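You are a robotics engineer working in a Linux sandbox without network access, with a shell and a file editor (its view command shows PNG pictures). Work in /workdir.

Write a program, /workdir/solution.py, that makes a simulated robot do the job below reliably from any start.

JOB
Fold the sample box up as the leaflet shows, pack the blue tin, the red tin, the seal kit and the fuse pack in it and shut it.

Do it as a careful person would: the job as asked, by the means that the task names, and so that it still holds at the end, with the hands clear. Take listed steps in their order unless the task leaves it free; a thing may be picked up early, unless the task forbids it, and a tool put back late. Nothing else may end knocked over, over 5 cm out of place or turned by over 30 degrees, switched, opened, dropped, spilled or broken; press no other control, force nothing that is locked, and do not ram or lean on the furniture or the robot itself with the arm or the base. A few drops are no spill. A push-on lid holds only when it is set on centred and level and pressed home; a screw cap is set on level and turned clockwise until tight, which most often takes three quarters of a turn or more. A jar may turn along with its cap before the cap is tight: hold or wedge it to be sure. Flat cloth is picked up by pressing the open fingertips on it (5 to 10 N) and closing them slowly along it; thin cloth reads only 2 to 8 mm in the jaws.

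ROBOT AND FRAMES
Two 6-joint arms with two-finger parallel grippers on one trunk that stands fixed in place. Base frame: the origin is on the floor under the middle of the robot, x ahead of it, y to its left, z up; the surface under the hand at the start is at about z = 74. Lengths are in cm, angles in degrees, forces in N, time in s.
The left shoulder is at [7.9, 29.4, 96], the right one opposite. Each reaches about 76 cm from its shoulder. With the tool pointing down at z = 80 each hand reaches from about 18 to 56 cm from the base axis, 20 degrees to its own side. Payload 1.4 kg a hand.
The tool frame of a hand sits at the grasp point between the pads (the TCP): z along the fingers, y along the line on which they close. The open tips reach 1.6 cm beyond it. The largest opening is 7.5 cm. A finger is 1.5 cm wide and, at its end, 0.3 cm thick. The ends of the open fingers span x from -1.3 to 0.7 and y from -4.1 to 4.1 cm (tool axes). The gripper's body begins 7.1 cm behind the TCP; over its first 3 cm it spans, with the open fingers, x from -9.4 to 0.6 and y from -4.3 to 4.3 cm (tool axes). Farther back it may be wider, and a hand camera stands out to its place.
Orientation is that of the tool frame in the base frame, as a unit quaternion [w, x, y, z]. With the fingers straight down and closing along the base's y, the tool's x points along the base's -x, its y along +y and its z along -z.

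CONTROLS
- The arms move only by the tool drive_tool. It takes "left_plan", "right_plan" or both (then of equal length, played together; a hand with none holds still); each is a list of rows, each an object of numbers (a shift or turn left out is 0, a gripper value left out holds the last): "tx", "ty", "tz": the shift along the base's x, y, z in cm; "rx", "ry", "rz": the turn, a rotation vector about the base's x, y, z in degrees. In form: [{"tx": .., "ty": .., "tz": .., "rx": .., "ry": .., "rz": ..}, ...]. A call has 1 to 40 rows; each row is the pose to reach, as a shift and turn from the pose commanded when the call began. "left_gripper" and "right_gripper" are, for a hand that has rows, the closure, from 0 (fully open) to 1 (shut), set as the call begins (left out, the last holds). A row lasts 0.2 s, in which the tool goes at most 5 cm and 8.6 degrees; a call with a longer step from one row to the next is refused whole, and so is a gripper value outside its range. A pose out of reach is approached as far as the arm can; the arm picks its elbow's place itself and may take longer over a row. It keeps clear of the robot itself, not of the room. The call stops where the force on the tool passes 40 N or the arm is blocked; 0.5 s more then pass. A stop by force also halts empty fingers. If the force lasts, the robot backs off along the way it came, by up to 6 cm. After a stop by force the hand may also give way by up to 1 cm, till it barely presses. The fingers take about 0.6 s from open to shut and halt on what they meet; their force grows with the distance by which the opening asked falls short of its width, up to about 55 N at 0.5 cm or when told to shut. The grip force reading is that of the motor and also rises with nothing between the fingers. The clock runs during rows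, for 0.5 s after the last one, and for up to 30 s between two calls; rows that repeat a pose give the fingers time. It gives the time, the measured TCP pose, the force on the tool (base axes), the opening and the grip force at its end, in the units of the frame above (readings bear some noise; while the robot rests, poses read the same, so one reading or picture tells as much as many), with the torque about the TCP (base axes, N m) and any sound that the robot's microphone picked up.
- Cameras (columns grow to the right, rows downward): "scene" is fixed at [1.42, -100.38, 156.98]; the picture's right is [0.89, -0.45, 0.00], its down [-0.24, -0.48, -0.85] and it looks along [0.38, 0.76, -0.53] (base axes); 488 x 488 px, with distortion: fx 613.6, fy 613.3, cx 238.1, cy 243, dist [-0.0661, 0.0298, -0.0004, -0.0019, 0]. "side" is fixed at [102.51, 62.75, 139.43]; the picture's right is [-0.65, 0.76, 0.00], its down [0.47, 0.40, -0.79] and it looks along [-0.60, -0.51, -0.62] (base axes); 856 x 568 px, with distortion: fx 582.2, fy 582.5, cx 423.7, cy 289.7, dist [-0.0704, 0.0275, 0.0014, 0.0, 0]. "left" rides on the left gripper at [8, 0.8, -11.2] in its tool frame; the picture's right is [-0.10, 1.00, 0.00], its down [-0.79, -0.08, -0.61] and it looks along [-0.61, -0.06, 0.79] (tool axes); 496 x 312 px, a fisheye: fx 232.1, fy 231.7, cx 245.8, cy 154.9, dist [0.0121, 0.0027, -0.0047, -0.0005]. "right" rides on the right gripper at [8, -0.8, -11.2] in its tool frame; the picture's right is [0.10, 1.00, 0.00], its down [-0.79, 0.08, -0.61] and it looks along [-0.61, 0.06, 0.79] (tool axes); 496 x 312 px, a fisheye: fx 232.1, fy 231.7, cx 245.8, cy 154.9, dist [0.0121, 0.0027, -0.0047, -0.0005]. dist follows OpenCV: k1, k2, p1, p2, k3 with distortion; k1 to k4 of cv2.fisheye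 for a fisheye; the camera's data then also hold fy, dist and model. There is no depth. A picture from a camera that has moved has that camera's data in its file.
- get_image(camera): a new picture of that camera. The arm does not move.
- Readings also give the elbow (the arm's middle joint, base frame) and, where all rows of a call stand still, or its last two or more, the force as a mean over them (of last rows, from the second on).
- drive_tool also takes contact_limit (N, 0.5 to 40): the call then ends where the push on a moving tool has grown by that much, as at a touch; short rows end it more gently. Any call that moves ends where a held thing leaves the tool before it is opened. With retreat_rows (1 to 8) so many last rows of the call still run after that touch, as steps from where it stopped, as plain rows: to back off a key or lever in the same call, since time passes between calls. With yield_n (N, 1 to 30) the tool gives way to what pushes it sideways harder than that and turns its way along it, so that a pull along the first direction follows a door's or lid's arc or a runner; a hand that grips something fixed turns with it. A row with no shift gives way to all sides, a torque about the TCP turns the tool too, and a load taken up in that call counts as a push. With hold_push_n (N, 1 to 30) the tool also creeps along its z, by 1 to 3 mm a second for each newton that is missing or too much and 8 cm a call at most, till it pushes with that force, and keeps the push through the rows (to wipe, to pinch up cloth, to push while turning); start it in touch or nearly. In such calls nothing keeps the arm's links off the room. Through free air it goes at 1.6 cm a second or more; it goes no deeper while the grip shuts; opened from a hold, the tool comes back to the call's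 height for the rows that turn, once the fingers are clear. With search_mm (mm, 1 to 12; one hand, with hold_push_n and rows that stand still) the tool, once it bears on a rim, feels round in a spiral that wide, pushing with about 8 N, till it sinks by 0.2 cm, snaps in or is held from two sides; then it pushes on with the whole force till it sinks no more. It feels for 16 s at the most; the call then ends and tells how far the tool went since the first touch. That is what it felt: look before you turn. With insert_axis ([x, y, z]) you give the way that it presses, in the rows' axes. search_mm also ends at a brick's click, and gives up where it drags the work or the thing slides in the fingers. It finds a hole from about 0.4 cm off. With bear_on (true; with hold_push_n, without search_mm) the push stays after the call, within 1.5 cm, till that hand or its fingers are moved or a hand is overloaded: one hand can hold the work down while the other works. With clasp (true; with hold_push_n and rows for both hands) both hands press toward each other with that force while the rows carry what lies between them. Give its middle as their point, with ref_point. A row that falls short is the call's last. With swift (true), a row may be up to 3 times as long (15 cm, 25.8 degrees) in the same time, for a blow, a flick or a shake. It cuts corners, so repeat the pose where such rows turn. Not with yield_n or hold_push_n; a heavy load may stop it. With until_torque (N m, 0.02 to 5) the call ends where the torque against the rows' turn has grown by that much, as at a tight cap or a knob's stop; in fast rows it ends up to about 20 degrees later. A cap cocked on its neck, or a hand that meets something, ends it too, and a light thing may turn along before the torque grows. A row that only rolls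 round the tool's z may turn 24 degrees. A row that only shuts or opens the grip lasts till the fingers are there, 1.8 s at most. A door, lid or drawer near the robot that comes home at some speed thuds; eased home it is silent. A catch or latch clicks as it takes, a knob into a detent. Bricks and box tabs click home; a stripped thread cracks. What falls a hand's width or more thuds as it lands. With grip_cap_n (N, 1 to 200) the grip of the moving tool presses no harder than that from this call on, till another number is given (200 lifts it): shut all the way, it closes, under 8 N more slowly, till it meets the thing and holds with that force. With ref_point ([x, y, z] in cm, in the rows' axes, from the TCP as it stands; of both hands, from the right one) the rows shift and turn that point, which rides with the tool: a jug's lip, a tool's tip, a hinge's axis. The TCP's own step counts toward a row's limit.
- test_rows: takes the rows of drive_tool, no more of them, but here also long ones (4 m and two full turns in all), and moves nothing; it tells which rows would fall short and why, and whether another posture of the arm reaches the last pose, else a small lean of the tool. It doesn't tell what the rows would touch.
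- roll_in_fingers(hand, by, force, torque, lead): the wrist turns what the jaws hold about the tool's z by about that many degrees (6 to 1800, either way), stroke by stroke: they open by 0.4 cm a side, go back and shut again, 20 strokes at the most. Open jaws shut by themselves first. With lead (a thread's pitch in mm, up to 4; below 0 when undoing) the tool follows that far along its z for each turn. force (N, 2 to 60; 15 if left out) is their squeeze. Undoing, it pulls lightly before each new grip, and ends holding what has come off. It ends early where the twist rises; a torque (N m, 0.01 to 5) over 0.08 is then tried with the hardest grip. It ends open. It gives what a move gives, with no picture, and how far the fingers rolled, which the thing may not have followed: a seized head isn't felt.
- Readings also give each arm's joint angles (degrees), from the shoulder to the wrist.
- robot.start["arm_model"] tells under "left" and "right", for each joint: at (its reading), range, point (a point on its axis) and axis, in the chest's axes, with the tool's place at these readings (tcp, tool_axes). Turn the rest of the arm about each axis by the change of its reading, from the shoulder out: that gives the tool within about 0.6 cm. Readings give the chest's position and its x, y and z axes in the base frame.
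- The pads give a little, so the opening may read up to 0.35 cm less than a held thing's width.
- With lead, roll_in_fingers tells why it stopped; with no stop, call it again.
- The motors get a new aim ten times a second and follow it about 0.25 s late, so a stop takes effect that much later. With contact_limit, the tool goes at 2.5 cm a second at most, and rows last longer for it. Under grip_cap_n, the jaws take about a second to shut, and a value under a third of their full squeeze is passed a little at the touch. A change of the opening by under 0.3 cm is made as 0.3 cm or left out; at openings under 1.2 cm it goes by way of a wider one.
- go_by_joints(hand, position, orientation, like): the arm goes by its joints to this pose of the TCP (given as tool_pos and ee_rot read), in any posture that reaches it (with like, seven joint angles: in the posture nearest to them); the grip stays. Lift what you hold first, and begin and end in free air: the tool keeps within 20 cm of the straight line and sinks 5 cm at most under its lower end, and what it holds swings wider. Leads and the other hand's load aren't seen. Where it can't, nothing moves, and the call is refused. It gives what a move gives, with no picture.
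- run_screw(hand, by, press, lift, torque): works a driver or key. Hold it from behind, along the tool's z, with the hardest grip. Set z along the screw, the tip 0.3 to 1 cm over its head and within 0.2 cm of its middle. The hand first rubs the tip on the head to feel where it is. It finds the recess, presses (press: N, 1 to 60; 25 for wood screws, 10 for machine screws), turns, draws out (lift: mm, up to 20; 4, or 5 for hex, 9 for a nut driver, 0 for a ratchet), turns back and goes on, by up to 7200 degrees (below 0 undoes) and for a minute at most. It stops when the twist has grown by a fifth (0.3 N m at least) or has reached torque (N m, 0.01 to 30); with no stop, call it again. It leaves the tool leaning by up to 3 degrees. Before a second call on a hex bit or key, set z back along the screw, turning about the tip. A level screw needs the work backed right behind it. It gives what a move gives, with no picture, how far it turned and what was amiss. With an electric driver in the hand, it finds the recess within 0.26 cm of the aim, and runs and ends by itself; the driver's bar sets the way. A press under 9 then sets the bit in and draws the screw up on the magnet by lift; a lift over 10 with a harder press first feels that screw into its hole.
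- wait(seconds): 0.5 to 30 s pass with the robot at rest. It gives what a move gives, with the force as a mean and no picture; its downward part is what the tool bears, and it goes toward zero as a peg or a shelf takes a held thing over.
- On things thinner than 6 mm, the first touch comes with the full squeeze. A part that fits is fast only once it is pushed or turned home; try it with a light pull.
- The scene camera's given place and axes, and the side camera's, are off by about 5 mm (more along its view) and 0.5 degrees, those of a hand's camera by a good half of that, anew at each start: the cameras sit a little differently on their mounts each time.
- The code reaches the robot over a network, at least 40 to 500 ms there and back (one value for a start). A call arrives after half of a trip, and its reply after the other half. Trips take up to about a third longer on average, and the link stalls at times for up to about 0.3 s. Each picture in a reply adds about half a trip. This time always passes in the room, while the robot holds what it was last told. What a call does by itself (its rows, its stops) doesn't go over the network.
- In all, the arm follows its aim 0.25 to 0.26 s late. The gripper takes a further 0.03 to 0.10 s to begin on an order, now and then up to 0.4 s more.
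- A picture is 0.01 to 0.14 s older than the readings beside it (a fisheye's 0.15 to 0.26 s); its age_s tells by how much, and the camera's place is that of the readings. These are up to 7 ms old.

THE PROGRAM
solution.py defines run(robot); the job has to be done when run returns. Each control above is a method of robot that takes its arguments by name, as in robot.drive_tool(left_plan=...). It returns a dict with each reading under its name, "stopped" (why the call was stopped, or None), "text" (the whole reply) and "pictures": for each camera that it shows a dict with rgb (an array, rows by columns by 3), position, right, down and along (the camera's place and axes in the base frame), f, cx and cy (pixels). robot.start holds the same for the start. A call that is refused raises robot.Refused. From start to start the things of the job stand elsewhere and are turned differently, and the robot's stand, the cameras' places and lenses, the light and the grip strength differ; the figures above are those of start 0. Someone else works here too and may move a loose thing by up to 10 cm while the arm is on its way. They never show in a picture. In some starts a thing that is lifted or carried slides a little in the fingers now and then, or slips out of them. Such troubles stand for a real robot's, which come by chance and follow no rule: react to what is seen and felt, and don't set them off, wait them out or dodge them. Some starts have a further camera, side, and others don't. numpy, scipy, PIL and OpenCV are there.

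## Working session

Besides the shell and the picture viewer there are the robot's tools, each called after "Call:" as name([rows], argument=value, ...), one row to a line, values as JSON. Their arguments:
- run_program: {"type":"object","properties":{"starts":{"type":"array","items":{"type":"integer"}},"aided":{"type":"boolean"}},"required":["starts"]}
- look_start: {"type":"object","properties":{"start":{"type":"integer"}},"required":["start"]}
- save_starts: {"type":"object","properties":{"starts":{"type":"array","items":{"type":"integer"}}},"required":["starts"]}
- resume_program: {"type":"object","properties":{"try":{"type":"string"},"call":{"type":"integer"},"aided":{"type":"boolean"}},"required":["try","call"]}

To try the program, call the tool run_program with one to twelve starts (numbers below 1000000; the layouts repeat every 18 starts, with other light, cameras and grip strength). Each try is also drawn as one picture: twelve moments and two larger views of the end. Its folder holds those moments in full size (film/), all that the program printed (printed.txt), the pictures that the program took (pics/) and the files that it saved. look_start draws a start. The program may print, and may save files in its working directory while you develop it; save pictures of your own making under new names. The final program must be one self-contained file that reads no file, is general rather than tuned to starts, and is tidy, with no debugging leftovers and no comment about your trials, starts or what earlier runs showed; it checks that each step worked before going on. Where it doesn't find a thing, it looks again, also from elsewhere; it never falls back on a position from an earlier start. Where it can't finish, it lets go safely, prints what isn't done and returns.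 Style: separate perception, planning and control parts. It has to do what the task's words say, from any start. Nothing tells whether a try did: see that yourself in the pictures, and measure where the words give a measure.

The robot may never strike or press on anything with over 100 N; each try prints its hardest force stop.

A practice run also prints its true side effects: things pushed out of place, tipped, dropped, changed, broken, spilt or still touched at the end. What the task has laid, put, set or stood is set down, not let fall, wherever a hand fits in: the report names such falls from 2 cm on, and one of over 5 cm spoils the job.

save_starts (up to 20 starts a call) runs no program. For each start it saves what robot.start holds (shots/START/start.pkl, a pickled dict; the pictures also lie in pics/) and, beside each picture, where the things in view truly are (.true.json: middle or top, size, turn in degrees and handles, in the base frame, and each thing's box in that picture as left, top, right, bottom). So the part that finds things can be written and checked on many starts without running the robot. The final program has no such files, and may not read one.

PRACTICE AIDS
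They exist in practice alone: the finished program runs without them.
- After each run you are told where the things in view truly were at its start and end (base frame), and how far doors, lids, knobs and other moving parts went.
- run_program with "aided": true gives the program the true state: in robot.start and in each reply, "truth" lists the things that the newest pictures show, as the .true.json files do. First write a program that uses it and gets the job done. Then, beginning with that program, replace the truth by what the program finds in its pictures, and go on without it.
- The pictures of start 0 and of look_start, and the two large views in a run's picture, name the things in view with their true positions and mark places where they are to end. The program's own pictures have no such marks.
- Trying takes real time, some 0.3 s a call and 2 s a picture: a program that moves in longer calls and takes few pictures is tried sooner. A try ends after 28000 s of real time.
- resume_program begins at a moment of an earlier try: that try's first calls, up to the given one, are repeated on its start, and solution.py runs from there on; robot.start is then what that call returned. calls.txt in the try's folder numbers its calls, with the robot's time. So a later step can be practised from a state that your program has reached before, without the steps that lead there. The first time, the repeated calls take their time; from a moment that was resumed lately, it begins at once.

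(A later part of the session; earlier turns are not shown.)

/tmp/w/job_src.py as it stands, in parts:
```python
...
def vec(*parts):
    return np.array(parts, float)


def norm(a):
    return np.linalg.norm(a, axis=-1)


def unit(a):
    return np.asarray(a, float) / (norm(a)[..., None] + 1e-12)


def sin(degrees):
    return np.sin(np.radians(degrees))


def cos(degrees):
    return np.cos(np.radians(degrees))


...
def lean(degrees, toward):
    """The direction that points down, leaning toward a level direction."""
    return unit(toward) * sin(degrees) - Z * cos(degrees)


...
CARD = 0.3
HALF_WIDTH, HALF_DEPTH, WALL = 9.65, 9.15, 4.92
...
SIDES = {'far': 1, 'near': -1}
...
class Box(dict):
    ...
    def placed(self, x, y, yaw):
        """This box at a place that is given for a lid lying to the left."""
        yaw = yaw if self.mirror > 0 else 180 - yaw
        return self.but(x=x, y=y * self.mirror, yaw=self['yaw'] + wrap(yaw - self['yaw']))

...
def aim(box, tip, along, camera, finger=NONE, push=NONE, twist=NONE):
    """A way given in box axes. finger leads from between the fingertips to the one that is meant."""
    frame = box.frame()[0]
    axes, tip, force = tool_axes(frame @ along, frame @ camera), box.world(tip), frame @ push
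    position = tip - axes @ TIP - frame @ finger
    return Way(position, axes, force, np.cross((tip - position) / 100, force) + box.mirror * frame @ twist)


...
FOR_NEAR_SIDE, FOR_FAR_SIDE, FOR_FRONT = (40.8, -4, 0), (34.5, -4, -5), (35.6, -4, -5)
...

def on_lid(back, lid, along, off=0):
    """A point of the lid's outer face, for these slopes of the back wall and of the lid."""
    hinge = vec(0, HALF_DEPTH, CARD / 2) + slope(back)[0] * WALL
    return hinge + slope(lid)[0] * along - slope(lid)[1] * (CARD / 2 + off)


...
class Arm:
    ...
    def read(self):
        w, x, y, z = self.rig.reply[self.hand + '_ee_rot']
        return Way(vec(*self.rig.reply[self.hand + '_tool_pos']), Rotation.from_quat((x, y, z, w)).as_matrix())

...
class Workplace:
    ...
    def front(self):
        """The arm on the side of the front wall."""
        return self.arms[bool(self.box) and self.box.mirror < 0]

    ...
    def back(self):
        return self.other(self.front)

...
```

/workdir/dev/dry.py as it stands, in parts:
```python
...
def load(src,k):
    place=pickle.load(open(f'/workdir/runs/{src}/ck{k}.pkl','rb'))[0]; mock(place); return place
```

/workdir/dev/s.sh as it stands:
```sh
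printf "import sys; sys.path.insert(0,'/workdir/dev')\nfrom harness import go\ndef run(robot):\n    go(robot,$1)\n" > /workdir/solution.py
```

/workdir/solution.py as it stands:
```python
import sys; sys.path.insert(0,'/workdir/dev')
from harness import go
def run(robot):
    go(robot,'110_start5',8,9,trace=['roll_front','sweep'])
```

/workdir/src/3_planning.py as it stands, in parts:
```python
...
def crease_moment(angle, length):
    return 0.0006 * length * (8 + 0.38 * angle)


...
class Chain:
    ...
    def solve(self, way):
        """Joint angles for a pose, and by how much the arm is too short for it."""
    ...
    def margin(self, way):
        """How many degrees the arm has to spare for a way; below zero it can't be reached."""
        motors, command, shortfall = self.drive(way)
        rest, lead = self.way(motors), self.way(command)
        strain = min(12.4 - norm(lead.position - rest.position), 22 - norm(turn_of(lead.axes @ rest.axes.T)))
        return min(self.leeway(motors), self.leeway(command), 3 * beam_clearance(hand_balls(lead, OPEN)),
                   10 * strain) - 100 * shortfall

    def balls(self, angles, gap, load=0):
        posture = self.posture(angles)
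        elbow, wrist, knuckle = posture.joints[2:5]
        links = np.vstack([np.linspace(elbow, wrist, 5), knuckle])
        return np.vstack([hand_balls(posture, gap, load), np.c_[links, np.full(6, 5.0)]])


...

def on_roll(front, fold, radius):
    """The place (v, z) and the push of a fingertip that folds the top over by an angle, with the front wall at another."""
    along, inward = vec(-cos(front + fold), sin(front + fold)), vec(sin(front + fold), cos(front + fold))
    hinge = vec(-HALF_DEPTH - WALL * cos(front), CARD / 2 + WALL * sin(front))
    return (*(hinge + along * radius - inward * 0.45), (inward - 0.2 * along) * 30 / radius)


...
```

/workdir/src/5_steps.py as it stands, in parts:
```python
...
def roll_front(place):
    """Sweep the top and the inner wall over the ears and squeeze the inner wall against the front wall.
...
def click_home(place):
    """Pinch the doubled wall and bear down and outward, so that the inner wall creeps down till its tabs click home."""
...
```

```bash
cd /workdir; sed -n 420,780p src/5_steps.py
```

```text
    if place.box['front'] < 35:
        raise Trouble('the front wall does not stay up')


def roll_front(place):
    """Sweep the top and the inner wall over the ears and squeeze the inner wall against the front wall.

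    A first sweep close to the wall breaks the crease of the top, which has to take most of the bend. The second one
    lets the front wall lean outward, since leaning inward it jams the sides and the ears.
    """
    arm = place.front

    def lead(v, z, push=(0, 0), slant=25, gap=5.8):
        return astride(place.box, v, z, slant, gap / 2, push)

    def sweep(front, fold, radius, slant, gap=5.8):
        arm.move(lead(*on_roll(front, fold, radius), slant, gap), gap=gap, step=0.5, spin=4)
        arm.settle()

    if place.box['front'] < 30:
        raise_front(place)
    brace(place, place.back, 4.5, -V, 20, 33)
    place.travel(arm, lead(-21, 8, slant=45), 5.8)
    arm.move(lead(-17.5, 5.5, slant=45), *[lead(*behind_front(angle, 8), 45) for angle in (55, 72, 88)], step=1.5)
    for fold in (15, 35, 52):
        arm.move(lead(*on_roll(92, fold, 3.1), 35), step=0.5)
    arm.move(lead(-10, 8.4, slant=30), lead(-11.8, 8.8, slant=30), step=1)
    arm.settle()
    for front, fold, slant in ((78, 30, 28), (84, 42, 26), (84, 58, 24), (82, 74, 22), (82, 90, 20)):
        sweep(front, fold, 4.3, slant)
    for front, fold, slant, gap in ((84, 108, 14, 5.3), (85, 126, 8, 4.8), (86, 142, 2, 4.2)):
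        sweep(front, fold, 4.4, slant, gap)
    arm.trim = NONE
    arm.move(lead(-8.4, 1.4, (0, -3), 0, 1), gap=0, cap=30, step=0.5, spin=3)
    arm.grip(0)
    arm.grip(0, cap=60)
    place.expect({'front': 90, 'top': 75, 'inner': 105, **{side + ' side': 88 for side in SIDES},
                  **{side + ' front ear': 90 for side in SIDES}})
    if not 0.5 < arm.gap < 1.4:
        raise Trouble('the inner wall does not lie against the front wall')


def click_home(place):
    """Pinch the doubled wall and bear down and outward, so that the inner wall creeps down till its tabs click home."""
    arm = place.front

    def pinch(z, down=0, out=0):
        return aim(place.box, vec(-1.5, FRONT_RIDGE, z), -Z, -U, push=vec(0, -out, -down), twist=-U * 0.02 * out)

    if place.box['front'] < 80 or place.box['top'] + place.box['inner'] < 155:
        roll_front(place)
    elif arm.gap > 2:
        place.approach(arm, lambda box: front_way(box, z=10), 3)
        brace(place, place.back, 4.5, -V, 20, 33)
        arm.move(pinch(6), pinch(1.9), step=2)
    for cap, down, out in ((20, 27, 15), (26, 30, 15), (16, 28, 17), (34, 31, 15)):
        if place.rig.clicks >= 2:
            break
        arm.move(arm.pose(), gap=1.8)
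        arm.move(pinch(1.9))
        arm.grip(0, rows=6, cap=cap)
        arm.move(pinch(1.3, down, out), step=0.7)
        for _ in range(8):
            if place.rig.clicks < 2:
                place.rig.wait(2.5)
        arm.move(pinch(1.4, 3))
    arm.move(arm.pose(), gap=2.2)
    arm.move(pinch(8))
    unbrace(place.back)
    if place.rig.clicks < 2:
        raise Trouble('the tabs do not click home')
    place.expect({'top': 80, 'inner': 100})


def front_way(box, push=0, z=2.0, pitch=0):
    """The hand that holds the tray by its front wall."""
    return aim(box, vec(-1.5, FRONT_RIDGE, z), lean(pitch, U), -U, push=-Z * push)


def take_tray(place):
    arm = place.front
    if arm.gap < 1.4 and norm(arm.way.tip - front_way(place.box).tip) < 2:
        return
    place.approach(arm, lambda box: front_way(box, z=10), 3)
    arm.move(front_way(place.box, z=6), front_way(place.box), step=2)
    arm.grip(0, rows=3, cap=50)
    if not 0.5 < arm.gap < 1.4:
        raise Trouble('the front wall is not between the fingers')


def shift_tray(place, station):
    take_tray(place)
    goal = place.box.placed(*station)
    place.front.move(front_way(place.box, z=2.2), front_way(goal, z=2.2), front_way(goal), step=1.5, spin=3)
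    place.box = goal
    if place.front.gap < 0.5:
        raise Trouble('the tray has slipped out of the fingers')


def pinch_again(place, pitch):
    """Take a new hold of the front wall, with the fingers leaning along it."""
    place.front.grip(2.2)
    place.front.move(front_way(place.box, pitch=pitch))
    place.front.grip(0, rows=3, cap=50)


def break_back(place):
    """Pin the back wall and swing the tray up about its crease, so that this crease gives and not that of the lid."""
    arm, holder = place.back, place.front

    def pin(z, press=0):
        return astride(place.box, 11.6, z, -55, push=(0, -press), u=0)

    def swing(*angles):
        holder.move(*[front_way(place.box.but(tilt=-angle), pitch=25) for angle in angles], step=2, spin=4)

    place.travel(arm, pin(9), 0, 15)
    place.look(holder, arm)
    arm.move(pin(2), pin(CARD, 20), step=2)
    pinch_again(place, 25)
    swing(15, 30, 40, 47)
    place.rig.wait(2)
    swing(35, 22)
    arm.move(pin(2), pin(13))
    swing(10, 0)
    pinch_again(place, 0)
    place.expect({'back': 16})


def raise_lid(place):
    """Get the fingers under the end of the lid, and swing the lid and the back wall up."""
    arm, holder = place.back, place.front

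    def under(v, z, push=(0, 0)):
        return astride(place.box, v, z, -60, push=push, u=0)

    def pushing(back, lid, along, push):
        return under(*on_lid(back, lid, along, 0.3)[1:], slope(lid)[1][1:] * push)

    place.travel(arm, astride(place.box.placed(*FOR_LID), 28, 15, -45, u=0), 0, 15)
    shift_tray(place, FOR_LID)
    if place.box['back'] < 10:
        break_back(place)
    place.travel(arm, under(41, 8), 0, 15)
    place.look(holder, arm, creases=doubts(10, 'back', 'lid'))
    holder.move(front_way(place.box.but(tilt=10)), spin=3)
    arm.move(under(39, 3.5), under(31, 3.5), step=2)
    holder.move(front_way(place.box, 12), spin=3)
    arm.move(pushing(25, 25, 18.5, 1), pushing(45, 47, 17.5, 1), pushing(58, 64, 16, 1.5), pushing(66, 75, 12, 2),
             pushing(74, 86, 8.5, 3), pushing(86, 102, 7, 4), pushing(95, 118, 7, 4), step=1.5)
    place.rig.wait(4)
    arm.move(pushing(80, 95, 8, 2), pushing(66, 75, 12, 1), pushing(52, 60, 17, 1), pushing(35, 42, 19, 0), pushing(28, 30, 25, 0), step=2.5)
    place.expect({'back': 38, 'lid': 8})
    place.look(arm, holder, creases=doubts(12, 'back', 'lid'))
    if place.box['back'] < 22:
        raise Trouble('the back wall does not stay up')


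def crease_over(place, name, way_for, peak):
    """Pinch a panel of the lid and fold it over; way_for(angle, back, moment) gives the hand's way."""
    arm, angle = place.back, place.box[name]
    arm.move(way_for(angle, 3), way_for(angle), step=2)
    arm.grip(0, rows=4, cap=50)
    if not 0.08 < arm.gap < 0.7:
        raise Trouble(f'the {name} is not between the fingers')
    arm.move(*[way_for(a, 0, 0.2) for a in (*np.linspace(angle, peak, 7)[1:], peak)])
    place.rig.wait(3)
    rest = 0.645 * (peak - 13)
    arm.move(way_for((peak + rest) / 2, 0, 0.1), way_for(rest))
    arm.grip(2.5)
    arm.move(way_for(rest, 4))
    place.expect({name: rest - 2})


def bend_wing(place, side):
    name, out, tilt = side + ' wing', U * SIDES[side], {'far': 15, 'near': 29}[side]
    arm, holder = place.back, place.front

    def way(angle, back=0, moment=0):
        box = place.box
        along, inner = slope(box['back'] + box['lid'])
        across = out * cos(angle) + inner * sin(angle)
        tip = on_lid(box['back'], box['back'] + box['lid'], 13.2 + back, -CARD / 2) + out * WING_CREASE + across * 2.7
        clear = np.clip(0.26 * (angle - 90), 0, 18)
        return aim(box, tip, -along * cos(clear) - across * sin(clear), -across, twist=np.cross(out, inner) * moment)

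    shift_tray(place, FOR_WINGS)
    place.travel(arm, aim(place.box, vec(2 * SIDES[side], 39, 20), lean(35, -V), V), 6)
    holder.move(front_way(place.box.but(tilt=tilt), 4), spin=4)
    place.expect({'tilt': 0.92 * tilt, 'back': place.box['back'] + 0.07 * tilt})
    place.travel(arm, way(place.box[name], 6), 6)
    place.look(arm, holder, creases=doubts(6, 'back', name))
    crease_over(place, name, way, 160)
    place.travel(arm, aim(place.box.but(tilt=0), vec(2 * SIDES[side], 39, 20), lean(35, -V), V))
    holder.move(front_way(place.box.but(tilt=0)), spin=4)
    place.expect({'tilt': 0})
    place.look(arm, holder, creases=doubts(12, 'back', name))
    if place.box[name] < 65:
        raise Trouble(f'the {name} does not stay bent')


def bend_flap(place):
    arm, holder = place.back, place.front

    def way(angle, back=0, moment=0):
        box = place.box
        rise = box['back'] + (20 - box['back']) * np.clip((angle - 15) / 85, 0, 1) * (moment > 0)
        across = slope(rise + box['lid'] + angle)[0]
        tip = on_lid(rise, rise + box['lid'], LID, -CARD / 2) + U + across * (1.4 + back)
        return aim(box, tip, -across, -U, twist=U * moment)

    shift_tray(place, FOR_PACKING)
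    holder.move(front_way(place.box, 12))
    place.travel(arm, way(place.box['flap'], 7), 6)
    place.look(arm, holder, creases=doubts(6, 'back', 'flap'))
    crease_over(place, 'flap', way, 100)
    arm.move(way(place.box['flap'], 8))
    place.look(arm, holder, creases=doubts(12, 'back', 'flap'))
    if place.box['flap'] < 40:
        raise Trouble('the flap does not stay bent')
    holder.move(front_way(place.box))
    holder.grip(2.5)
    holder.move(front_way(place.box, z=9))
    for arm in place.arms:
        place.park(arm)


def crease_lid(place):
    """Swing the lid nearly shut once, so that its crease takes a set."""
    arm, holder = place.back, place.front

    def stop(box, v, z):
        return astride(box, v, z, 45, u=0)

    def pushing(back, lid, along=15.3, off=0, push=1.2):
        return astride(place.box, *on_lid(back, lid, along, off)[1:], -45, 3.7, slope(lid)[1][1:] * push, u=0)

    place.approach(holder, lambda box: stop(box, -13, 7), 0, 45, creases=doubts(6, 'back', 'lid'))
    holder.move(stop(place.box, -9.6, 2.5))
    back, lid = place.box['back'], place.box['back'] + place.box['lid']
    place.travel(arm, pushing(back, lid, 24, 0, 0), 7.4)
    arm.move(pushing(back, lid, 21, 3, 0), pushing(back, lid, 15.3, 2.5, 0), step=2)
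    arm.move(pushing(45, 48), pushing(60, 68), pushing(78, 90), step=2)
    arm.move(*[pushing(84, lid) for lid in (110, 130, 145, 158)], step=1.2)
    place.rig.wait(3)
    arm.move(pushing(80, 140), pushing(70, 115), pushing(55, 90), pushing(42, 70, 15.3, 2), step=2)
    arm.move(arm.way.shifted(place.box.frame()[0] @ vec(0, 10, 3)))
    place.expect({'back': 37, 'lid': 32})
    place.look(holder, arm, creases=doubts(12, 'back', 'lid'))
    if place.box['lid'] < 15:
        raise Trouble('the lid takes no crease')


def shut_lid(place):
    """One hand brings the lid down while the other's shut fingers steer the flap in behind the front wall."""
    arm, guide = place.back, place.front

    def astride_lid(back, lid, push=3.5, slant=40, off=0):
        return astride(place.box, *on_lid(back, lid, 6, off)[1:], -slant, -3.7, slope(lid)[1][1:] * push, u=0)

    def horn(v, z, push=(0, 0), slant=-8):
        return astride(place.box, v, z, slant, 0, push, u=0)

    back, lid = place.box['back'], place.box['back'] + place.box['lid']
    place.travel(guide, astride(place.box, -13, 7, 45, u=0), 0, 45)
    guide.move(astride(place.box, -9.6, 2.5, 45, u=0))
    place.travel(arm, astride_lid(back, lid, 0, 55, 6), 7.4)
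    arm.move(astride_lid(back, lid, 0, 55, 2))
    arm.move(astride_lid(back, lid, 0, 55), astride_lid(60, 110, slant=48), astride_lid(75, 135), astride_lid(90, 153), step=1.5)
    guide.move(horn(-13.5, 6.3))
    for v, push, slant in ((-10.5, (2, 0), -8), (-9.4, (4, -1), -8), (-7.3, (8, -1), -2)):
        guide.move(horn(v, 6.3, push, slant), step=0.7)
    for lid, push in ((162, 8), (168, 13), (174, 19)):
        arm.move(astride_lid(90, lid, push), step=0.5)
    guide.move(horn(-10, 7.5))
    arm.move(astride_lid(90, 180, 20), step=0.7)
    guide.move(horn(-6.5, 9, slant=30), horn(-6.5, 5.2, (0, -10), 30), step=1.5)
    place.rig.wait(8)
    arm.move(astride_lid(85, 180, 0, off=4).shifted(place.box.frame()[0] @ V * 2))
    guide.move(horn(-7.5, 9, slant=30), horn(-12, 12, slant=30), step=1)
    arm.move(arm.way.shifted(place.box.frame()[0] @ vec(0, 8, 5)))
    place.expect({'back': 88, 'lid': 93, 'flap': 86, 'far wing': 88, 'near wing': 88})
    place.look(guide, arm, creases=doubts(12, 'back', 'lid'))
    for arm in place.arms:
        place.park(arm)
    if place.box['back'] + place.box['lid'] < 175:
        raise Trouble('the lid does not stay shut')


# --- the whole job -----------------------------------------------------------

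def release(place, arm):
    """Free a hand gently and draw it back."""
    if arm.holding and arm.gap < 2:
        place.things.pop(arm.holding.name)
        arm.holding = None
    if arm.holding:
        set_aside(place, arm, cells_under(place.box.outlines()))
    if arm is place.front and place.box and place.box['tilt']:
        place.expect({'tilt': 0})
        arm.move(front_way(place.box), spin=4)
    pose, arm.bracing = arm.pose(), False
    if place.room(arm).clearance(arm.balls()) < 2:
        arm.move(pose, gap=min(OPEN, arm.gap + 2) if arm.gap > 0.08 else None)
        backs = [way for way in (pose.backed(7), pose.shifted(Z * 7), pose.backed(4)) if arm.reaches(way)]
        arm.move(*backs[:1] or [pose], step=2)


def let_go(place):
    """Get both hands out of the way, as far as that can be done."""
    for action in (release, Workplace.park):
        for arm in (place.back, place.front):
            try:
                action(place, arm)
            except Trouble as trouble:
                print(f'the {arm.hand} hand is not clear yet: {trouble}')


Step = namedtuple('Step', 'name action arguments creases', defaults=((), ()))
FRONT, LID_CREASES = ['front', 'top', 'inner'], ['back', 'lid']
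STEPS = [Step('find the box', calibrate),
         Step('find the things', take_stock),
         Step('make room', make_room),
         *[Step(f'raise the {side} side', raise_side, [side], [f'{side} side', f'{side} front ear', f'{side} back ear'])
           for side in ('near', 'far')],
         *[Step(f'fold the {end} ears in', fold_ears, [end], [f'{side} {end} ear' for side in SIDES]) for end in ENDS],
         Step('raise the front wall', raise_front, [], FRONT),
         Step('roll the front wall over', roll_front, [], FRONT),
         Step('lock the tabs', click_home, [], FRONT),
         Step('raise the lid', raise_lid, [], LID_CREASES),
         *[Step(f'bend the {side} wing', bend_wing, [side], ['back', f'{side} wing']) for side in SIDES],
         Step('bend the flap', bend_flap, [], ['back', 'flap']),
         *[Step(f'pack the {name}', pack, [name]) for name in THINGS],
         Step('crease the lid', crease_lid, [], LID_CREASES),
         Step('shut the lid', shut_lid, [], LID_CREASES)]


def attempt(place, step, tries=4):
    """Do a step; after a trouble let go, look what state the box is in and try again. Tells whether it is done."""
    for count in range(tries):
        try:
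            if count and place.top is not None:
                place.look(*place.arms, creases=doubts(30, *step.creases))
            step.action(place, *step.arguments)
            return True
        except (Trouble, place.rig.robot.Refused) as trouble:
            print(f'{step.name}: {trouble}')
            let_go(place)
    return False


def run(robot):
    place = Workplace(robot)
    for index, step in enumerate(STEPS):
        if not attempt(place, step):
            print('Not done:', ', '.join(step.name for step in STEPS[index:]))
            return
    print('The box is folded, packed and shut.')
```

```bash
cd /workdir; awk '/^def sweep\(/,/^def click_home/' runs/110_start1/job_src.py; awk '/^def roll_front\(/,/^def click_home/' runs/110_start1/job_src.py | head -80; cat dev/r.sh dev/f.sh; cat dev/dry.py
```

```text
def roll_front(place):
    """Sweep the top and the inner wall over the ears and squeeze the inner wall against the front wall.

    A first sweep close to the wall breaks the crease of the top, which has to take most of the bend. The second one
    lets the front wall lean outward, since leaning inward it jams the sides and the ears.
    """
    arm = place.front

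    def lead(v, z, push=(0, 0), slant=25, gap=5.8):
        return astride(place.box, v, z, slant, gap / 2, push)

    def sweep(radius, out, pushes, slant):
        for a, push in pushes.items():
            arm.move(lead(radius * sin(a) - 0.45 * cos(a) - HALF_DEPTH - out, WALL + 0.15 + radius * cos(a), push, slant), step=0.5)

    if place.box['front'] < 30:
        raise_front(place)
    brace(place, place.back, 4.5, -V, 20, 33)
    if place.box['top'] + place.box['inner'] < 80:
        place.travel(arm, lead(-21, 8, slant=45), 5.8)
        arm.move(lead(-17.5, 5.5, slant=45), *[lead(*behind_front(angle, 8), 45) for angle in (55, 72, 90)], step=1.5)
        sweep(3.2, 0, {20: (5.5, -1), 40: (5, -3.5), 60: (3, -6)}, 35)
        arm.move(lead(-9, 8.4, slant=30), lead(-10.5, 8.8, slant=30), step=1)
        sweep(4.1, 0.4, {50: (0, -2), 75: (-1, -6), 95: (-2, -8), 110: (-2.5, -7)}, 22)
    else:
        place.travel(arm, lead(-12, 8, slant=50), 5.8)
        arm.move(lead(-5.9, 7.5, (4, 0), 50), lead(-5, 5.5, (3, -4), 30), step=1)
    for v, z, push, slant, gap in ((-5.5, 2.7, (-2, -6), 8, 5), (-5.7, 1.5, (-1, -5), 0, 4.3)):
        for pull in (0, 2, 4):
            arm.move(lead(v - pull / 4, z, vec(*push) - (pull, 0), slant, gap), gap=gap, step=0.6, spin=4)
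            if arm.pose().tip[2] < arm.way.tip[2] + 0.8:
                break
    arm.move(lead(-8.4, 1.4, (0, -3), 0, 1), gap=0, cap=30, step=0.5, spin=3)
    arm.grip(0)
    arm.grip(0, cap=60)
    place.expect({'front': 90, 'top': 75, 'inner': 105, **{side + ' side': 88 for side in SIDES}})
    if not 0.5 < arm.gap < 1.4:
        raise Trouble('the inner wall does not lie against the front wall')


def click_home(place):
# r.sh RUN: roll trace, last line of each source line only
sh /workdir/dev/f.sh $1 "${2:-.}" "${3:-== ck10}" 90 150 | sed -E 's/ r \[[-0-9.]+ +/ [/; s/ l \[[-0-9.]+ +/ [/; s/d\[[-0-9.]+ +/d[/; s/F\[[-0-9]+ +/F[/; s/ffe/e/; s/ nfe//'
# f.sh RUN from to max
sed -n "/${2:-.}/,/${3:-zzzz}/p" /workdir/runs/$1/log.txt | sed -E 's/; the commanded[^)]*//; s/stopped in row [0-9]+ //; s/ v3 s0\.[6-9][0-9]//; s/ r[0-9] / /; s/ \([0-9]+s cpu[0-9]+\)//; s/the force on the tool passed its limit at/FORCE/; s/\(the readings[^)]*\)?//; s/a move was cut short//; s/ L[0-9]+ / /; s/the held thing left the tool/LEFT/; s/front (-?[0-9])/f\1/g; s/top (-?[0-9])/t\1/g; s/inner (-?[0-9])/i\1/g' | cut -c1-${5:-125} | head -${4:-40}
import sys,time; sys.path.insert(0,'/workdir/dev')
import harness
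from harness import *
REC=[]
def mock(place):
    def play(plans,gap=None,cap=None):
        rig=place.rig; rig.reply=dict(rig.reply); st=traceback.extract_stack()
        f=[x for x in st if x.filename=='job_src.py' and x.name not in('move','grip','play','both','travel','approach')][-1]; tr=any(x.name=='travel' for x in st)
        for arm,rows in plans.items():
            other=[a for a in place.arms if a is not arm][0].balls()
            g=arm.gap if gap is None else gap
            for r in rows:
                b=arm.chain.balls(arm.chain.solve(r.command)[0],g)
                REC.append((f.name,f.lineno,arm.hand[0],tr,arm.chain.margin(r.way),(norm(b[:,None,:3]-other[:,:3])-b[:,3:]-other[:,3]).min()))
            arm.command,arm.way=rows[-1]; w=arm.chain.way(arm.chain.drive(arm.way)[0]); q=Rotation.from_matrix(w.axes).as_quat()
            rig.reply[arm.hand+'_tool_pos']=list(w.position); rig.reply[arm.hand+'_ee_rot']=[q[3],*q[:3]]
            if gap is not None: rig.reply[arm.hand+'_finger_gap']=gap if gap>0 else {'roll_front':.9,'take_tray':.9,'click_home':.9}.get(f.name,.21)
        if f.name=='click_home' and gap==0: rig.clicks=2
    place.rig.play=play; place.rig.wait=lambda s:0; place.look=lambda *a,**k:0
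    for a in place.arms: a.allows=lambda r:True
def run(place,fn,*args):
    REC.clear(); t=time.time(); err=''
    try: fn(place,*args)
    except Trouble as e: err=str(e)+str([f.lineno for f in traceback.extract_tb(e.__traceback__)[1:]])
    w=[r for r in REC if not r[3]] or REC or [('',0,'',0,99,99)]; m=min(w,key=lambda r:r[4]); o=min(w,key=lambda r:r[5])
    return f'{m[4]:.0f}@{m[2]}{m[1]} arms {o[5]:.0f}@{o[1]} rows {sum(r[3] for r in REC)} {err}'
def load(src,k):
    place=pickle.load(open(f'/workdir/runs/{src}/ck{k}.pkl','rb'))[0]; mock(place); return place
```

```bash
cd /workdir; cat dev/ed.py; cat > /tmp/d1.py <<'E'
import sys; sys.path.insert(0,'/workdir/dev')
from dry import *
place=load('110_start5',5)
def dist(a,wa,b,wb):
    A=a.chain.balls(a.chain.solve(wa)[0],0); B=b.chain.balls(b.chain.solve(wb)[0],0)
    return (norm(A[:,None,:3]-B[:,:3])-A[:,3:]-B[:,3]).min()
for side,station in (('near',FOR_NEAR_SIDE),('near',FOR_FRONT),('far',FOR_FAR_SIDE)):
    s=SIDES[side]; box=place.box.placed(*station)
    for bs in (25,33,40):
      for ps in (25,35):
        for lu in (0,15,-10):
            bw=aim(box,vec(-5*s,2,CARD),lean(bs,-V),V,push=-Z*22)
            out=[]
            for a in (80,120,160):
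                al=vec(s*cos(a),0,sin(a)); n=vec(-s*sin(a),0,cos(a))
                w=aim(box,vec(s*HALF_WIDTH,-2,.15)+al*3.8-n*.45,unit(lean(ps,V)-s*U*sin(lu)),-V,push=n*crease_moment(a,17.6)/.038*(.3 if a<90 else 1))
                out.append((place.front.chain.margin(w),dist(place.front,w,place.back,bw)))
            print(side,station[0],bs,ps,lu,'brace %.0f'%place.back.chain.margin(bw),'push %.0f dist %.1f'%tuple(np.min(out,0)))
E
python3 /tmp/d1.py
```

```text
def sub(p,*pairs):
    p='/workdir/src/'+{1:'1_model',2:'2_perception',3:'3_planning',4:'4_control',5:'5_steps'}[p]+'.py'
    s=open(p).read()
    for a,b in zip(pairs[::2],pairs[1::2]):
        if isinstance(a,tuple):
            i=s.index(a[0]); j=s.index(a[1],i) if a[1] else len(s); s=s[:i]+b+s[j:]
        else:
            assert a in s,a
            s=s.replace(a,b)
    open(p,'w').write(s)
    import glob
    compile(''.join(open(q).read() for q in sorted(glob.glob('/workdir/src/*.py'))),'x','exec')
near 40.8 25 25 0 brace 14 push 23 dist -1.6
near 40.8 25 25 15 brace 14 push 13 dist 0.9
near 40.8 25 25 -10 brace 14 push 4 dist -2.2
near 40.8 25 35 0 brace 14 push 23 dist -2.1
near 40.8 25 35 15 brace 14 push 13 dist 1.6
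near 40.8 25 35 -10 brace 14 push -2 dist -3.0
near 40.8 33 25 0 brace 3 push 23 dist -2.6
near 40.8 33 25 15 brace 3 push 13 dist 0.9
near 40.8 33 25 -10 brace 3 push 4 dist -3.4
near 40.8 33 35 0 brace 3 push 23 dist -1.5
near 40.8 33 35 15 brace 3 push 13 dist 1.7
near 40.8 33 35 -10 brace 3 push -2 dist -2.1
near 40.8 40 25 0 brace -6 push 23 dist -2.1
near 40.8 40 25 15 brace -6 push 13 dist 1.0
near 40.8 40 25 -10 brace -6 push 4 dist -2.8
near 40.8 40 35 0 brace -6 push 23 dist -0.3
near 40.8 40 35 15 brace -6 push 13 dist 2.3
near 40.8 40 35 -10 brace -6 push -2 dist -0.7
near 35.6 25 25 0 brace 23 push 7 dist -1.6
near 35.6 25 25 15 brace 23 push -4 dist 0.9
near 35.6 25 25 -10 brace 23 push 14 dist -2.2
near 35.6 25 35 0 brace 23 push 7 dist -2.1
near 35.6 25 35 15 brace 23 push -6 dist 1.6
near 35.6 25 35 -10 brace 23 push 14 dist -3.0
near 35.6 33 25 0 brace 12 push 7 dist -2.6
near 35.6 33 25 15 brace 12 push -4 dist 0.9
near 35.6 33 25 -10 brace 12 push 14 dist -3.4
near 35.6 33 35 0 brace 12 push 7 dist -1.5
near 35.6 33 35 15 brace 12 push -6 dist 1.7
near 35.6 33 35 -10 brace 12 push 14 dist -2.1
near 35.6 40 25 0 brace 4 push 7 dist -2.1
near 35.6 40 25 15 brace 4 push -4 dist 1.0
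near 35.6 40 25 -10 brace 4 push 14 dist -2.8
near 35.6 40 35 0 brace 4 push 7 dist -0.3
near 35.6 40 35 15 brace 4 push -6 dist 2.3
near 35.6 40 35 -10 brace 4 push 14 dist -0.7
far 34.5 25 25 0 brace 11 push -57 dist -1.7
far 34.5 25 25 15 brace 11 push -22 dist 0.8
far 34.5 25 25 -10 brace 11 push -66 dist -2.1
far 34.5 25 35 0 brace 11 push -70 dist -2.1
far 34.5 25 35 15 brace 11 push -30 dist 1.5
far 34.5 25 35 -10 brace 11 push -82 dist -2.9
far 34.5 33 25 0 brace 9 push -57 dist -2.6
far 34.5 33 25 15 brace 9 push -22 dist 0.8
far 34.5 33 25 -10 brace 9 push -66 dist -3.3
far 34.5 33 35 0 brace 9 push -70 dist -1.6
far 34.5 33 35 15 brace 9 push -30 dist 1.7
far 34.5 33 35 -10 brace 9 push -82 dist -2.1
far 34.5 40 25 0 brace 8 push -57 dist -2.2
far 34.5 40 25 15 brace 8 push -22 dist 0.9
far 34.5 40 25 -10 brace 8 push -66 dist -2.7
far 34.5 40 35 0 brace 8 push -70 dist -0.3
far 34.5 40 35 15 brace 8 push -30 dist 2.2
far 34.5 40 35 -10 brace 8 push -82 dist -0.7
```

```bash
cd /workdir; for s in 1 5 7; do sh dev/f.sh 110_start$s '== ck3' '== ck5' 60 140 | grep -v "^ *anchor" | sed -E 's/at\([^)]*\)//'; done | cut -c1-140
```

```text
== ck3 n91 t130 make room (33.1,-12.1,4) 
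 look 96 v1 s0.89 e(1.3,-0.0,1) 
 look 111 e(1.3,0.1,1)  ns -0/0
 119 r [-12.8 -5.3 1.6] d[-0.9 -0.4 0.1] F[5 0 -23] g5.50 ns 35
 look 125 e(1.3,0.0,1)  ns 14/15
 133 r [-12.4 -5.6 2.2] d[-1.4 -0.6 0.3] F[8 1 -24] g4.79 ns 67
 look 139 e(1.2,0.2,1)  ns 35/36
 148 r [-9.3 -5.7 1.1] d[-0.7 -0.6 0.1] F[5 1 -24] g1.93 ns 134
 look 154 e(1.3,0.2,1)  ns 78/77 nfe -2/-0 nbe -0/-0
 163 r [-7.4 -5.6 1.4] d[-0.7 -0.5 0.1] F[4 2 -24] g3.23 ns 141
 look 169 e(1.3,0.1,1)  ns 84/83 nfe -1/1 nbe 1/1
== ck4 n169 t246 raise the near side (42.1,-5.1,3) ns 83 nfe 1 nbe 1
 look 199 e(1.3,-0.0,1)  fs 0/0
 207 r [9.5 -4.9 1.2] d[0.3 0.3 -0 ] F[-4 -1 -22] g5.98 fs 26 ns 83
 look 214 e(1.3,0.0,1)  fs 10/10
 222 r [9.4 -4.6 2 ] d[0.5 0.7 0.1] F[-4 2 -23] g5.03 fs 24 ns 83
 look 228 e(1.2,0.1,1)  fs 24/24
 235 r [7.1 -5.1 1.8] d[-0.2 0.2 0.1] F[-1 0 -26] g4.04 fs 100 ns 83
 look 241 e(1.3,-0.0,1)  fs 56/56
 249 r [4.7 -4.9 1.4] d[-0.2 0.2 0.2] F[-1 1 -26] g2.61 fs 140 ns 83
 look 255 e(1.1,0.0,1)  fs 83/81 ffe -1/1 fbe 1/1
== ck5 n255 t376 raise the far side (34.9,-3.3,-7) fs 81 ffe 1 fbe 1 ns 83 nfe 1 nbe 1
== ck3 n75 t107 make room (45.0,7.1,-4) 
 look 109 e(-0.2,-0.2,1)  ns 0/0
 117 r [-11.1 -5.2 1.9] d[-0.8 -0.5 0.4] F[6 2 -26] g5.70 ns 36
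 look 123 e(-0.2,-0.1,1)  ns 16/16
 131 r [-10.9 -5.5 2.4] d[-1.3 -0.8 0.6] F[6 1 -24] g4.77 ns 70
 look 137 e(-0.3,-0.1,1)  ns 36/38
 146 r [-8.8 -5.5 1.5] d[-1.8 -0.7 0.6] F[5 0 -24] g1.79 ns 128
 look 152 e(-0.3,-0.1,1)  ns 72/72 nfe -3/-1 nbe -1/-1
 161 r [-6 -5.4 1.7] d[-0.8 -0.6 0.4] F[5 0 -24] g3.14 ns 142
 look 167 e(-0.2,-0.1,1)  ns 83/83 nfe -5/-3 nbe -3/-3
== ck4 n167 t253 raise the near side (41.0,-4.1,0) ns 83 nfe -3 nbe -3
 look 185 e(-0.1,-0.1,1)  fs 0/0
 193 r [11.1 -4.5 1.4] d[0.7 0.6 0.3] F[-5 -1 -22] g6.05 fs 24 ns 83
 look 200 e(-0.0,-0.0,0)  fs 8/8
 208 r [10.6 -4.4 2.1] d[0.8 0.8 0.4] F[-4 1 -25] g5.54 fs 49 ns 83
 look 214 e(-0.1,-0.0,0)  fs 22/24
 222 r [10.2 -5 2 ] d[0.7 0.3 0.5] F[-6 0 -24] g4.86 fs 68 ns 83
 look 228 e(-0.0,-0.1,0)  fs 35/37
 237 r [7.5 -4.6 1.3] d[0.2 0.4 0.4] F[-2 0 -26] g2.11 fs 128 ns 83
 look 244 e(-0.2,-0.1,0)  fs 75/74 ffe -2/0 fbe -0/0
 TEXT 252 399.8 ['(right hand): LEFT
 255 r [9 -4.1 1.8] d[0.4 0.7 0.5] F[-2 1 -25] g3.20 fs 104 ns 83
 look 261 e(-0.3,-0.0,0)  fs 80/78 ffe -1/1 fbe 0/1
 look 266 e(-0.2,-0.3,0)  fs 80/78 ffe -1/1 fbe 0/1
 TEXT 274 432.0 ['(right hand): LEFT
 277 r [8.4 -4.1 1.9] d[0.4 0.5 0.6] F[-2 3 -26] g2.98 fs 112 ns 83
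 look 283 e(-0.6,-0.3,1)  fs 84/80 ffe -4/-3 fbe -2/-3
 look 287 e(-0.2,-0.4,1)  fs 82/80 ffe -4/-3 fbe -3/-3
== ck5 n287 t448 raise the far side (30.1,-2.8,-10) fs 80 ffe -3 fbe -3 ns 83 nfe -3 nbe -3
== ck3 n89 t134 make room (45.2,0.2,32) 
 look 94 v1 s0.91 e(0.9,-0.2,1) 
 look 102 v1 s0.85 e(0.9,0.3,1) 
 look 120 e(0.9,0.4,1)  ns -1/0
 128 r [-11.7 -5.9 1.8] d[-0.1 -0.6 0.2] F[6 1 -25] g6.12 ns 40
 look 134 e(0.9,0.4,0)  ns 17/18
 142 r [-11.7 -6.2 2.2] d[-1.1 -0.8 0.4] F[9 3 -25] g4.76 ns 73
 look 148 e(0.7,0.5,0)  ns 37/40
 157 r [-8.7 -6.2 1.3] d[-0.7 -0.8 0.3] F[7 2 -24] g2.00 ns 137
 look 163 e(0.9,0.5,1)  ns 78/79 nfe -3/-1 nbe -2/-1
 TEXT 171 264.6 ['(right hand): LEFT
 174 r [-7.4 -6.1 1.6] d[-0.8 -0.8 0.3] F[-2 -3 -24] g3.19 ns 138
 look 180 e(0.9,0.4,1)  ns 80/81 nfe -4/-2 nbe -3/-2
 189 r [-7 -6 1.6] d[-0.9 -0.7 0.3] F[2 0 -24] g2.99 ns 144
 look 195 e(0.9,0.4,1)  ns 85/85 nfe -8/-7 nbe -7/-7
== ck4 n195 t299 raise the near side (40.1,-3.6,3) ns 85 nfe -7 nbe -7
 look 213 e(0.9,0.5,0)  fs 0/0
 221 r [10.1 -5.5 1.2] d[1 0.3 0.1] F[-6 0 -21] g5.83 fs 24 ns 85
 look 228 e(0.9,0.6,1)  fs 9/8
 236 r [9.3 -5.2 1.9] d[0.5 0.7 0.1] F[-4 0 -25] g5.71 fs 52 ns 85
 look 242 e(0.9,0.7,1)  fs 25/26
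 249 r [8.7 -5.5 1.9] d[0.5 0.3 0.3] F[-3 2 -25] g5.25 fs 71 ns 85
 look 255 e(1.0,0.6,1)  fs 38/39
 264 r [6.3 -5.4 1.1] d[0.1 0.2 0.2] F[-2 1 -27] g2.09 fs 132 ns 85
 look 270 e(0.8,0.4,1)  fs 79/76 ffe -1/0 fbe -1/0
 279 r [4.3 -5.3 1.6] d[0 0.2 0.3] F[-2 2 -26] g3.22 fs 141 ns 85
 look 285 e(0.7,0.7,1)  fs 85/83 ffe -1/1 fbe 0/1
== ck5 n285 t446 raise the far side (35.7,-3.1,-3) fs 83 ffe 1 fbe 1 ns 85 nfe -7 nbe -7
```

```bash
cd /workdir; cat > /tmp/e.py <<'E'
import sys; sys.path.insert(0,'/workdir/dev'); from ed import sub
sub(5,"gap=min(gap, before - 0.3), cap=22)","gap=min(gap, before - 0.3), cap=34)",
"angle, 146 + 5 * max(1, folds))","angle, 155 + 5 * max(1, folds))",
"if angle > 84 - min(folds, 6):","if angle > 89 - min(folds, 6):")
E
python3 /tmp/e.py; sh dev/s.sh "'110_start1',3,4,trace=['bite']"
```

```text
(no output)
```

Call:
resume_program(try="110_start1", call=91, aided=true)

```text
start 1: the program ran to its end; ended at 557 s after 285 calls; force stops 0; side effects: none; picture: runs/113_start1/film.png
truly, at the start (base frame, cm): sample box middle [33.1, -12.1, 74.1], turned 4.0 degrees; blue tin middle [40.4, -39.5, 74.9], turned -31.0 degrees; sample box inside top [33.1, -11.9, 74.3], turned 4.0 degrees; red tin middle [28.9, -43.5, 74.9], turned 62.0 degrees; seal kit middle [54.9, 21.3, 74.9], turned 115.0 degrees; fuse pack middle [35.4, 30.8, 74.9], turned -142.0 degrees; sample box back wall middle [32.4, -0.4, 74.1], turned to -0.0 degrees (shut 90.0, open 0.0); sample box lid middle [31.7, 10.6, 74.1], turned to 0.0 degrees (shut 90.0, open 0.0); sample box left back ear middle [20.3, -1.3, 74.1], turned to 0.0 degrees (shut 90.0, open 0.0); sample box left lid wing middle [20.6, 10.3, 74.1], turned to 0.0 degrees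 (shut 90.0, open 0.0); sample box inner wall middle [34.2, -29.2, 74.1], turned to 0.0 degrees (shut 90.0, open 0.0); sample box wall top middle [34.0, -26.4, 74.1], turned to -0.0 degrees (shut 90.0, open 0.0); sample box front wall middle [33.8, -23.7, 74.1], turned to -0.0 degrees (shut 90.0, open 0.0); sample box left front ear middle [21.8, -24.5, 74.1], turned to -0.0 degrees (shut 90.0, open 0.0); sample box right lid wing middle [42.7, 11.7, 74.1], turned to 0.0 degrees (shut 90.0, open 0.0); sample box right back ear middle [44.4, 0.3, 74.1], turned to 0.0 degrees (shut 90.0, open 0.0)
truly, at the end (base frame, cm): sample box middle [35.5, -3.9, 74.2], turned -7.0 degrees; blue tin middle [40.4, -39.5, 74.9], turned -31.0 degrees; sample box inside top [35.6, -3.7, 74.3], turned -7.0 degrees; red tin middle [28.9, -43.5, 74.9], turned 62.0 degrees; seal kit middle [53.1, 37.9, 74.9], turned 136.0 degrees; fuse pack middle [34.7, 41.9, 74.9], turned -122.0 degrees; sample box right side middle [45.0, -5.0, 76.6], turned to 92.4 degrees (shut 90.0, open 0.0); sample box right front ear middle [45.5, -16.3, 76.7], turned to -36.1 degrees (shut 90.0, open 0.0); sample box front wall middle [34.2, -15.5, 74.2], turned to 0.1 degrees (shut 90.0, open 0.0); sample box lid middle [38.1, 18.7, 74.1], turned to 0.0 degrees (shut 90.0, open 0.0); sample box wall top middle [33.9, -18.2, 74.2], turned to -0.0 degrees (shut 90.0, open 0.0); sample box right back ear middle [47.9, 5.8, 76.7], turned to -36.1 degrees (shut 90.0, open 0.0); sample box inner wall middle [33.6, -20.9, 74.2], turned to -0.0 degrees (shut 90.0, open 0.0); sample box left lid wing middle [27.1, 20.3, 74.2], turned to 0.1 degrees (shut 90.0, open 0.0); sample box back wall middle [36.9, 7.6, 74.2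], turned to -0.0 degrees (shut 90.0, open 0.0); sample box lid flap middle [39.3, 29.3, 74.2], turned to 0.0 degrees (shut 90.0, open 0.0)
truly, parts that move: sample box back wall turns from 90 (shut) to 0 (open) degrees: -0 at the start, -0 to 0.1 on the way, -0 at the end; sample box lid turns from 90 (shut) to 0 (open) degrees: 0 at the start, -0.1 to 0 on the way, 0 at the end; sample box left back ear turns from 90 (shut) to 0 (open) degrees: 0 at the start, -40.2 to 0.5 on the way, -18.1 at the end; sample box left lid wing turns from 90 (shut) to 0 (open) degrees: 0 at the start, 0 to 0.1 on the way, 0.1 at the end; sample box inner wall turns from 90 (shut) to 0 (open) degrees: 0 at the start, 0 to 0 on the way, -0 at the end; sample box wall top turns from 90 (shut) to 0 (open) degrees: -0 at the start, -0 to -0 on the way, -0 at the end; sample box front wall turns from 90 (shut) to 0 (open) degrees: -0 at the start, -0 to 0.2 on the way, 0.1 at the end; sample box left front ear turns from 90 (shut) to 0 (open) degrees: -0 at the start, -40.3 to 0.5 on the way, -18.1 at the end
```

```bash
cd /workdir; sh dev/f.sh 113_start1 . zzz 200 140 | grep -v "^ *anchor" | sed -E 's/at\([^)]*\)//' | awk '/look|==|TEXT/ || /[nf]s (1[0-9][0-9])/' | cut -c1-120 | sed -E 's/ ns [0-9]+$/&/' | head -70
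```

```text
 look 96 v1 s0.84 e(1.4,-0.1,1) 
 look 111 e(1.4,0.2,1)  ns -0/0
 look 125 e(1.4,0.1,1)  ns 16/17
 look 139 e(1.2,0.2,2)  ns 27/28
 look 152 e(1.2,0.3,1)  ns 45/45
 158 r [-9.4 -5.7 1.3] d[-0.7 -0.5 0 ] F[12 3 -25] g3.17 ns 119
 159 r [-9.1 -5.7 1.1] d[-0.8 -0.5 0.1] F[9 1 -22] g2.50 ns 128
 160 r [-9.2 -5.7 1 ] d[-1.1 -0.5 0.2] F[7 2 -23] g1.74 ns 138
 161 r [-9.2 -5.7 1 ] d[-1.1 -0.5 0.1] F[4 1 -23] g1.71 ns 140
 look 167 e(1.4,0.3,1)  ns 82/80 nfe -1/0 nbe 0/0
 171 r [-8.5 -5.2 1 ] d[-0.3 -0.1 -0.1] F[6 0 -23] g5.71 ns 100
 172 r [-8.3 -5.4 1.4] d[-0.4 -0.2 -0.1] F[10 2 -24] g5.32 ns 110
 173 r [-8 -5.4 1.7] d[-0.4 -0.3 -0.1] F[8 1 -23] g4.90 ns 118
 174 r [-7.7 -5.4 1.5] d[-0.6 -0.3 0 ] F[6 0 -23] g4.21 ns 127
 175 r [-7.5 -5.4 1.4] d[-0.6 -0.3 0.1] F[0 -2 -22] g3.60 ns 137
 176 r [-7.7 -5.5 1.3] d[-1.1 -0.3 0.1] F[8 1 -23] g3.07 ns 141
 177 r [-7.7 -5.5 1.2] d[-1.1 -0.3 0.1] F[6 0 -23] g2.84 ns 144
 178 r [-7.6 -5.5 1.2] d[-1.1 -0.3 0.1] F[6 0 -24] g2.82 ns 144
 look 184 e(1.4,0.1,1)  ns 86/85 nfe -7/-7 nbe -7/-7
 188 r [-8.6 -5.1 1 ] d[-0.3 -0.1 -0.2] F[6 1 -24] g5.67 ns 100
 189 r [-8.4 -5.3 1.4] d[-0.4 -0.3 -0.1] F[7 1 -23] g5.27 ns 109
 190 r [-8.1 -5.3 1.7] d[-0.5 -0.3 -0.1] F[9 1 -23] g4.85 ns 118
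 191 r [-7.8 -5.3 1.5] d[-0.7 -0.3 0 ] F[7 1 -24] g4.15 ns 127
 192 r [-7.5 -5.3 1.3] d[-0.7 -0.3 0 ] F[7 1 -24] g3.44 ns 138
 193 r [-7.6 -5.3 1.1] d[-1 -0.3 0.1] F[9 2 -22] g2.69 ns 146
 194 r [-7.5 -5.3 1.1] d[-1.1 -0.3 0.1] F[8 0 -25] g2.48 ns 149
 195 r [-7.5 -5.3 1.1] d[-1.1 -0.3 0.1] F[10 2 -24] g2.45 ns 150
 look 201 e(1.4,0.0,1)  ns 90/89 nfe -18/-18 nbe -18/-18
== ck4 n201 t290 raise the near side (44.9,-4.6,3) ns 89 nfe -18 nbe -18
 look 206 v1 s0.83 e(1.1,0.2,1) 
 look 214 v1 s0.85 e(1.4,0.1,1) 
 look 233 e(1.2,0.1,1)  fs 0/0
 look 248 e(1.2,0.0,1)  fs 8/8
 look 262 e(1.2,0.1,1)  fs 21/20
 look 276 e(1.2,-0.1,1)  fs 37/37
 282 r [6.2 -4.8 1.6] d[-0.3 0.2 0.1] F[-1 0 -27] g3.46 fs 115 ns 88
 283 r [5.9 -4.8 1.4] d[-0.3 0.3 0.2] F[-2 0 -27] g2.77 fs 123 ns 88
 284 r [5.7 -4.8 1.1] d[-0.2 0.2 0.2] F[0 2 -27] g1.93 fs 136 ns 88
 285 r [5.8 -4.8 1.1] d[0.1 0.3 0.2] F[-1 2 -26] g1.63 fs 139 ns 88
 286 r [5.8 -4.8 1 ] d[0.1 0.3 0.2] F[-1 2 -25] g1.61 fs 140 ns 88
 look 292 e(1.1,-0.0,1)  fs 83/81 ffe -2/0 fbe 0/0
 296 r [5.2 -5.1 1.3] d[-0.2 -0 -0 ] F[-4 2 -24] g5.88 fs 101 ns 88
 297 r [4.7 -5 1.7] d[-0.3 0.1 0 ] F[-2 0 -26] g5.13 fs 116 ns 88
 298 r [3.8 -4.9 1.8] d[-0.6 0.2 -0.1] F[0 2 -26] g3.73 fs 136 ns 88
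 299 r [4.1 -4.9 1.6] d[0.2 0.3 0.3] F[-2 1 -24] g2.92 fs 142 ns 88
 TEXT 300 446.3 ['(right hand): LEFT
 302 r [6.7 -4.4 1.4] d[0.6 0.6 0.3] F[-3 2 -22] g2.55 fs 118 ns 88
 303 r [6.7 -4.5 1.4] d[0.6 0.6 0.3] F[-2 2 -23] g2.55 fs 118 ns 88
 look 309 e(0.8,0.1,1)  fs 87/83 ffe -6/-6 fbe -6/-6
 look 313 e(1.0,0.0,1)  fs 86/83 ffe -7/-6 fbe -6/-6
 317 r [5.3 -5 1.4] d[-0.2 0.1 0.1] F[-1 0 -27] g5.72 fs 102 ns 88
 318 r [4.8 -5 1.8] d[-0.3 0.2 0.1] F[-3 0 -25] g5.32 fs 112 ns 88
 319 r [4.3 -4.9 2 ] d[-0.4 0.2 0.2] F[0 0 -27] g4.51 fs 125 ns 88
 320 r [4 -4.8 1.8] d[-0.2 0.3 0.3] F[-2 2 -27] g3.80 fs 134 ns 88
 TEXT 321 475.2 ['(right hand): LEFT
 323 r [7.1 -4.4 1.7] d[0.2 0.6 0.4] F[-2 3 -25] g3.02 fs 111 ns 88
 324 r [6.8 -4.4 1.4] d[0.2 0.7 0.3] F[-2 3 -26] g2.16 fs 121 ns 88
 325 r [6.8 -4.4 1.4] d[0.2 0.7 0.3] F[-1 3 -25] g2.16 fs 121 ns 88
 look 358 e(1.0,0.2,1)  fs 86/83 ffe -8/-7 fbe -6/-7
 362 r [5.1 -5.2 1.2] d[-0.4 0.2 -0.1] F[-3 0 -26] g5.75 fs 102 ns 88
 363 r [4.7 -5.1 1.7] d[-0.4 0.2 0 ] F[-3 0 -26] g5.36 fs 113 ns 88
 364 r [4.1 -5 2 ] d[-0.5 0.3 0.1] F[-1 0 -28] g4.64 fs 125 ns 88
 365 r [3.9 -4.9 1.8] d[-0.4 0.4 0.2] F[1 3 -28] g3.89 fs 134 ns 88
 366 r [3.7 -4.9 1.5] d[-0.3 0.4 0.2] F[-1 0 -26] g3.14 fs 144 ns 88
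 367 r [3.8 -4.9 1.4] d[0.1 0.4 0.3] F[0 1 -24] g2.50 fs 148 ns 88
 368 r [4 -4.8 1.3] d[0.4 0.5 0.5] F[0 3 -25] g1.99 fs 151 ns 88
 369 r [4 -4.8 1.3] d[0.5 0.4 0.5] F[-2 0 -24] g1.81 fs 153 ns 88
 370 r [4 -4.8 1.1] d[0.5 0.4 0.3] F[-2 2 -23] g1.68 fs 158 ns 88
 look 376 e(0.9,0.2,1)  fs 94/92 ffe -36/-36 fbe -36/-36
== ck5 n376 t556 raise the far side (35.5,-3.9,-7) fs 92 ffe -36 fbe -36 ns 88 nfe -18 nbe -18
```

```bash
cd /workdir; cp src/5_steps.py /tmp/5_steps_112.py; cat > /tmp/e.py <<'E'
import sys; sys.path.insert(0,'/workdir/dev'); from ed import sub
s=open('/workdir/runs/110_start1/job_src.py').read()
old=s[s.index('def roll_front('):s.index('def click_home(')]
old=old.replace("**{side + ' side': 88 for side in SIDES}})","**{side + ' side': 88 for side in SIDES},\n                  **{side + ' front ear': 90 for side in SIDES}})")
sub(5,('def roll_front(','def click_home('),old)
sub(3,('def on_roll(','def on_lid('),'')
E
python3 /tmp/e.py; sh dev/s.sh "'113_start1',5,9,trace=['roll_front','sweep','click_home']"
```

```text
(no output)
```

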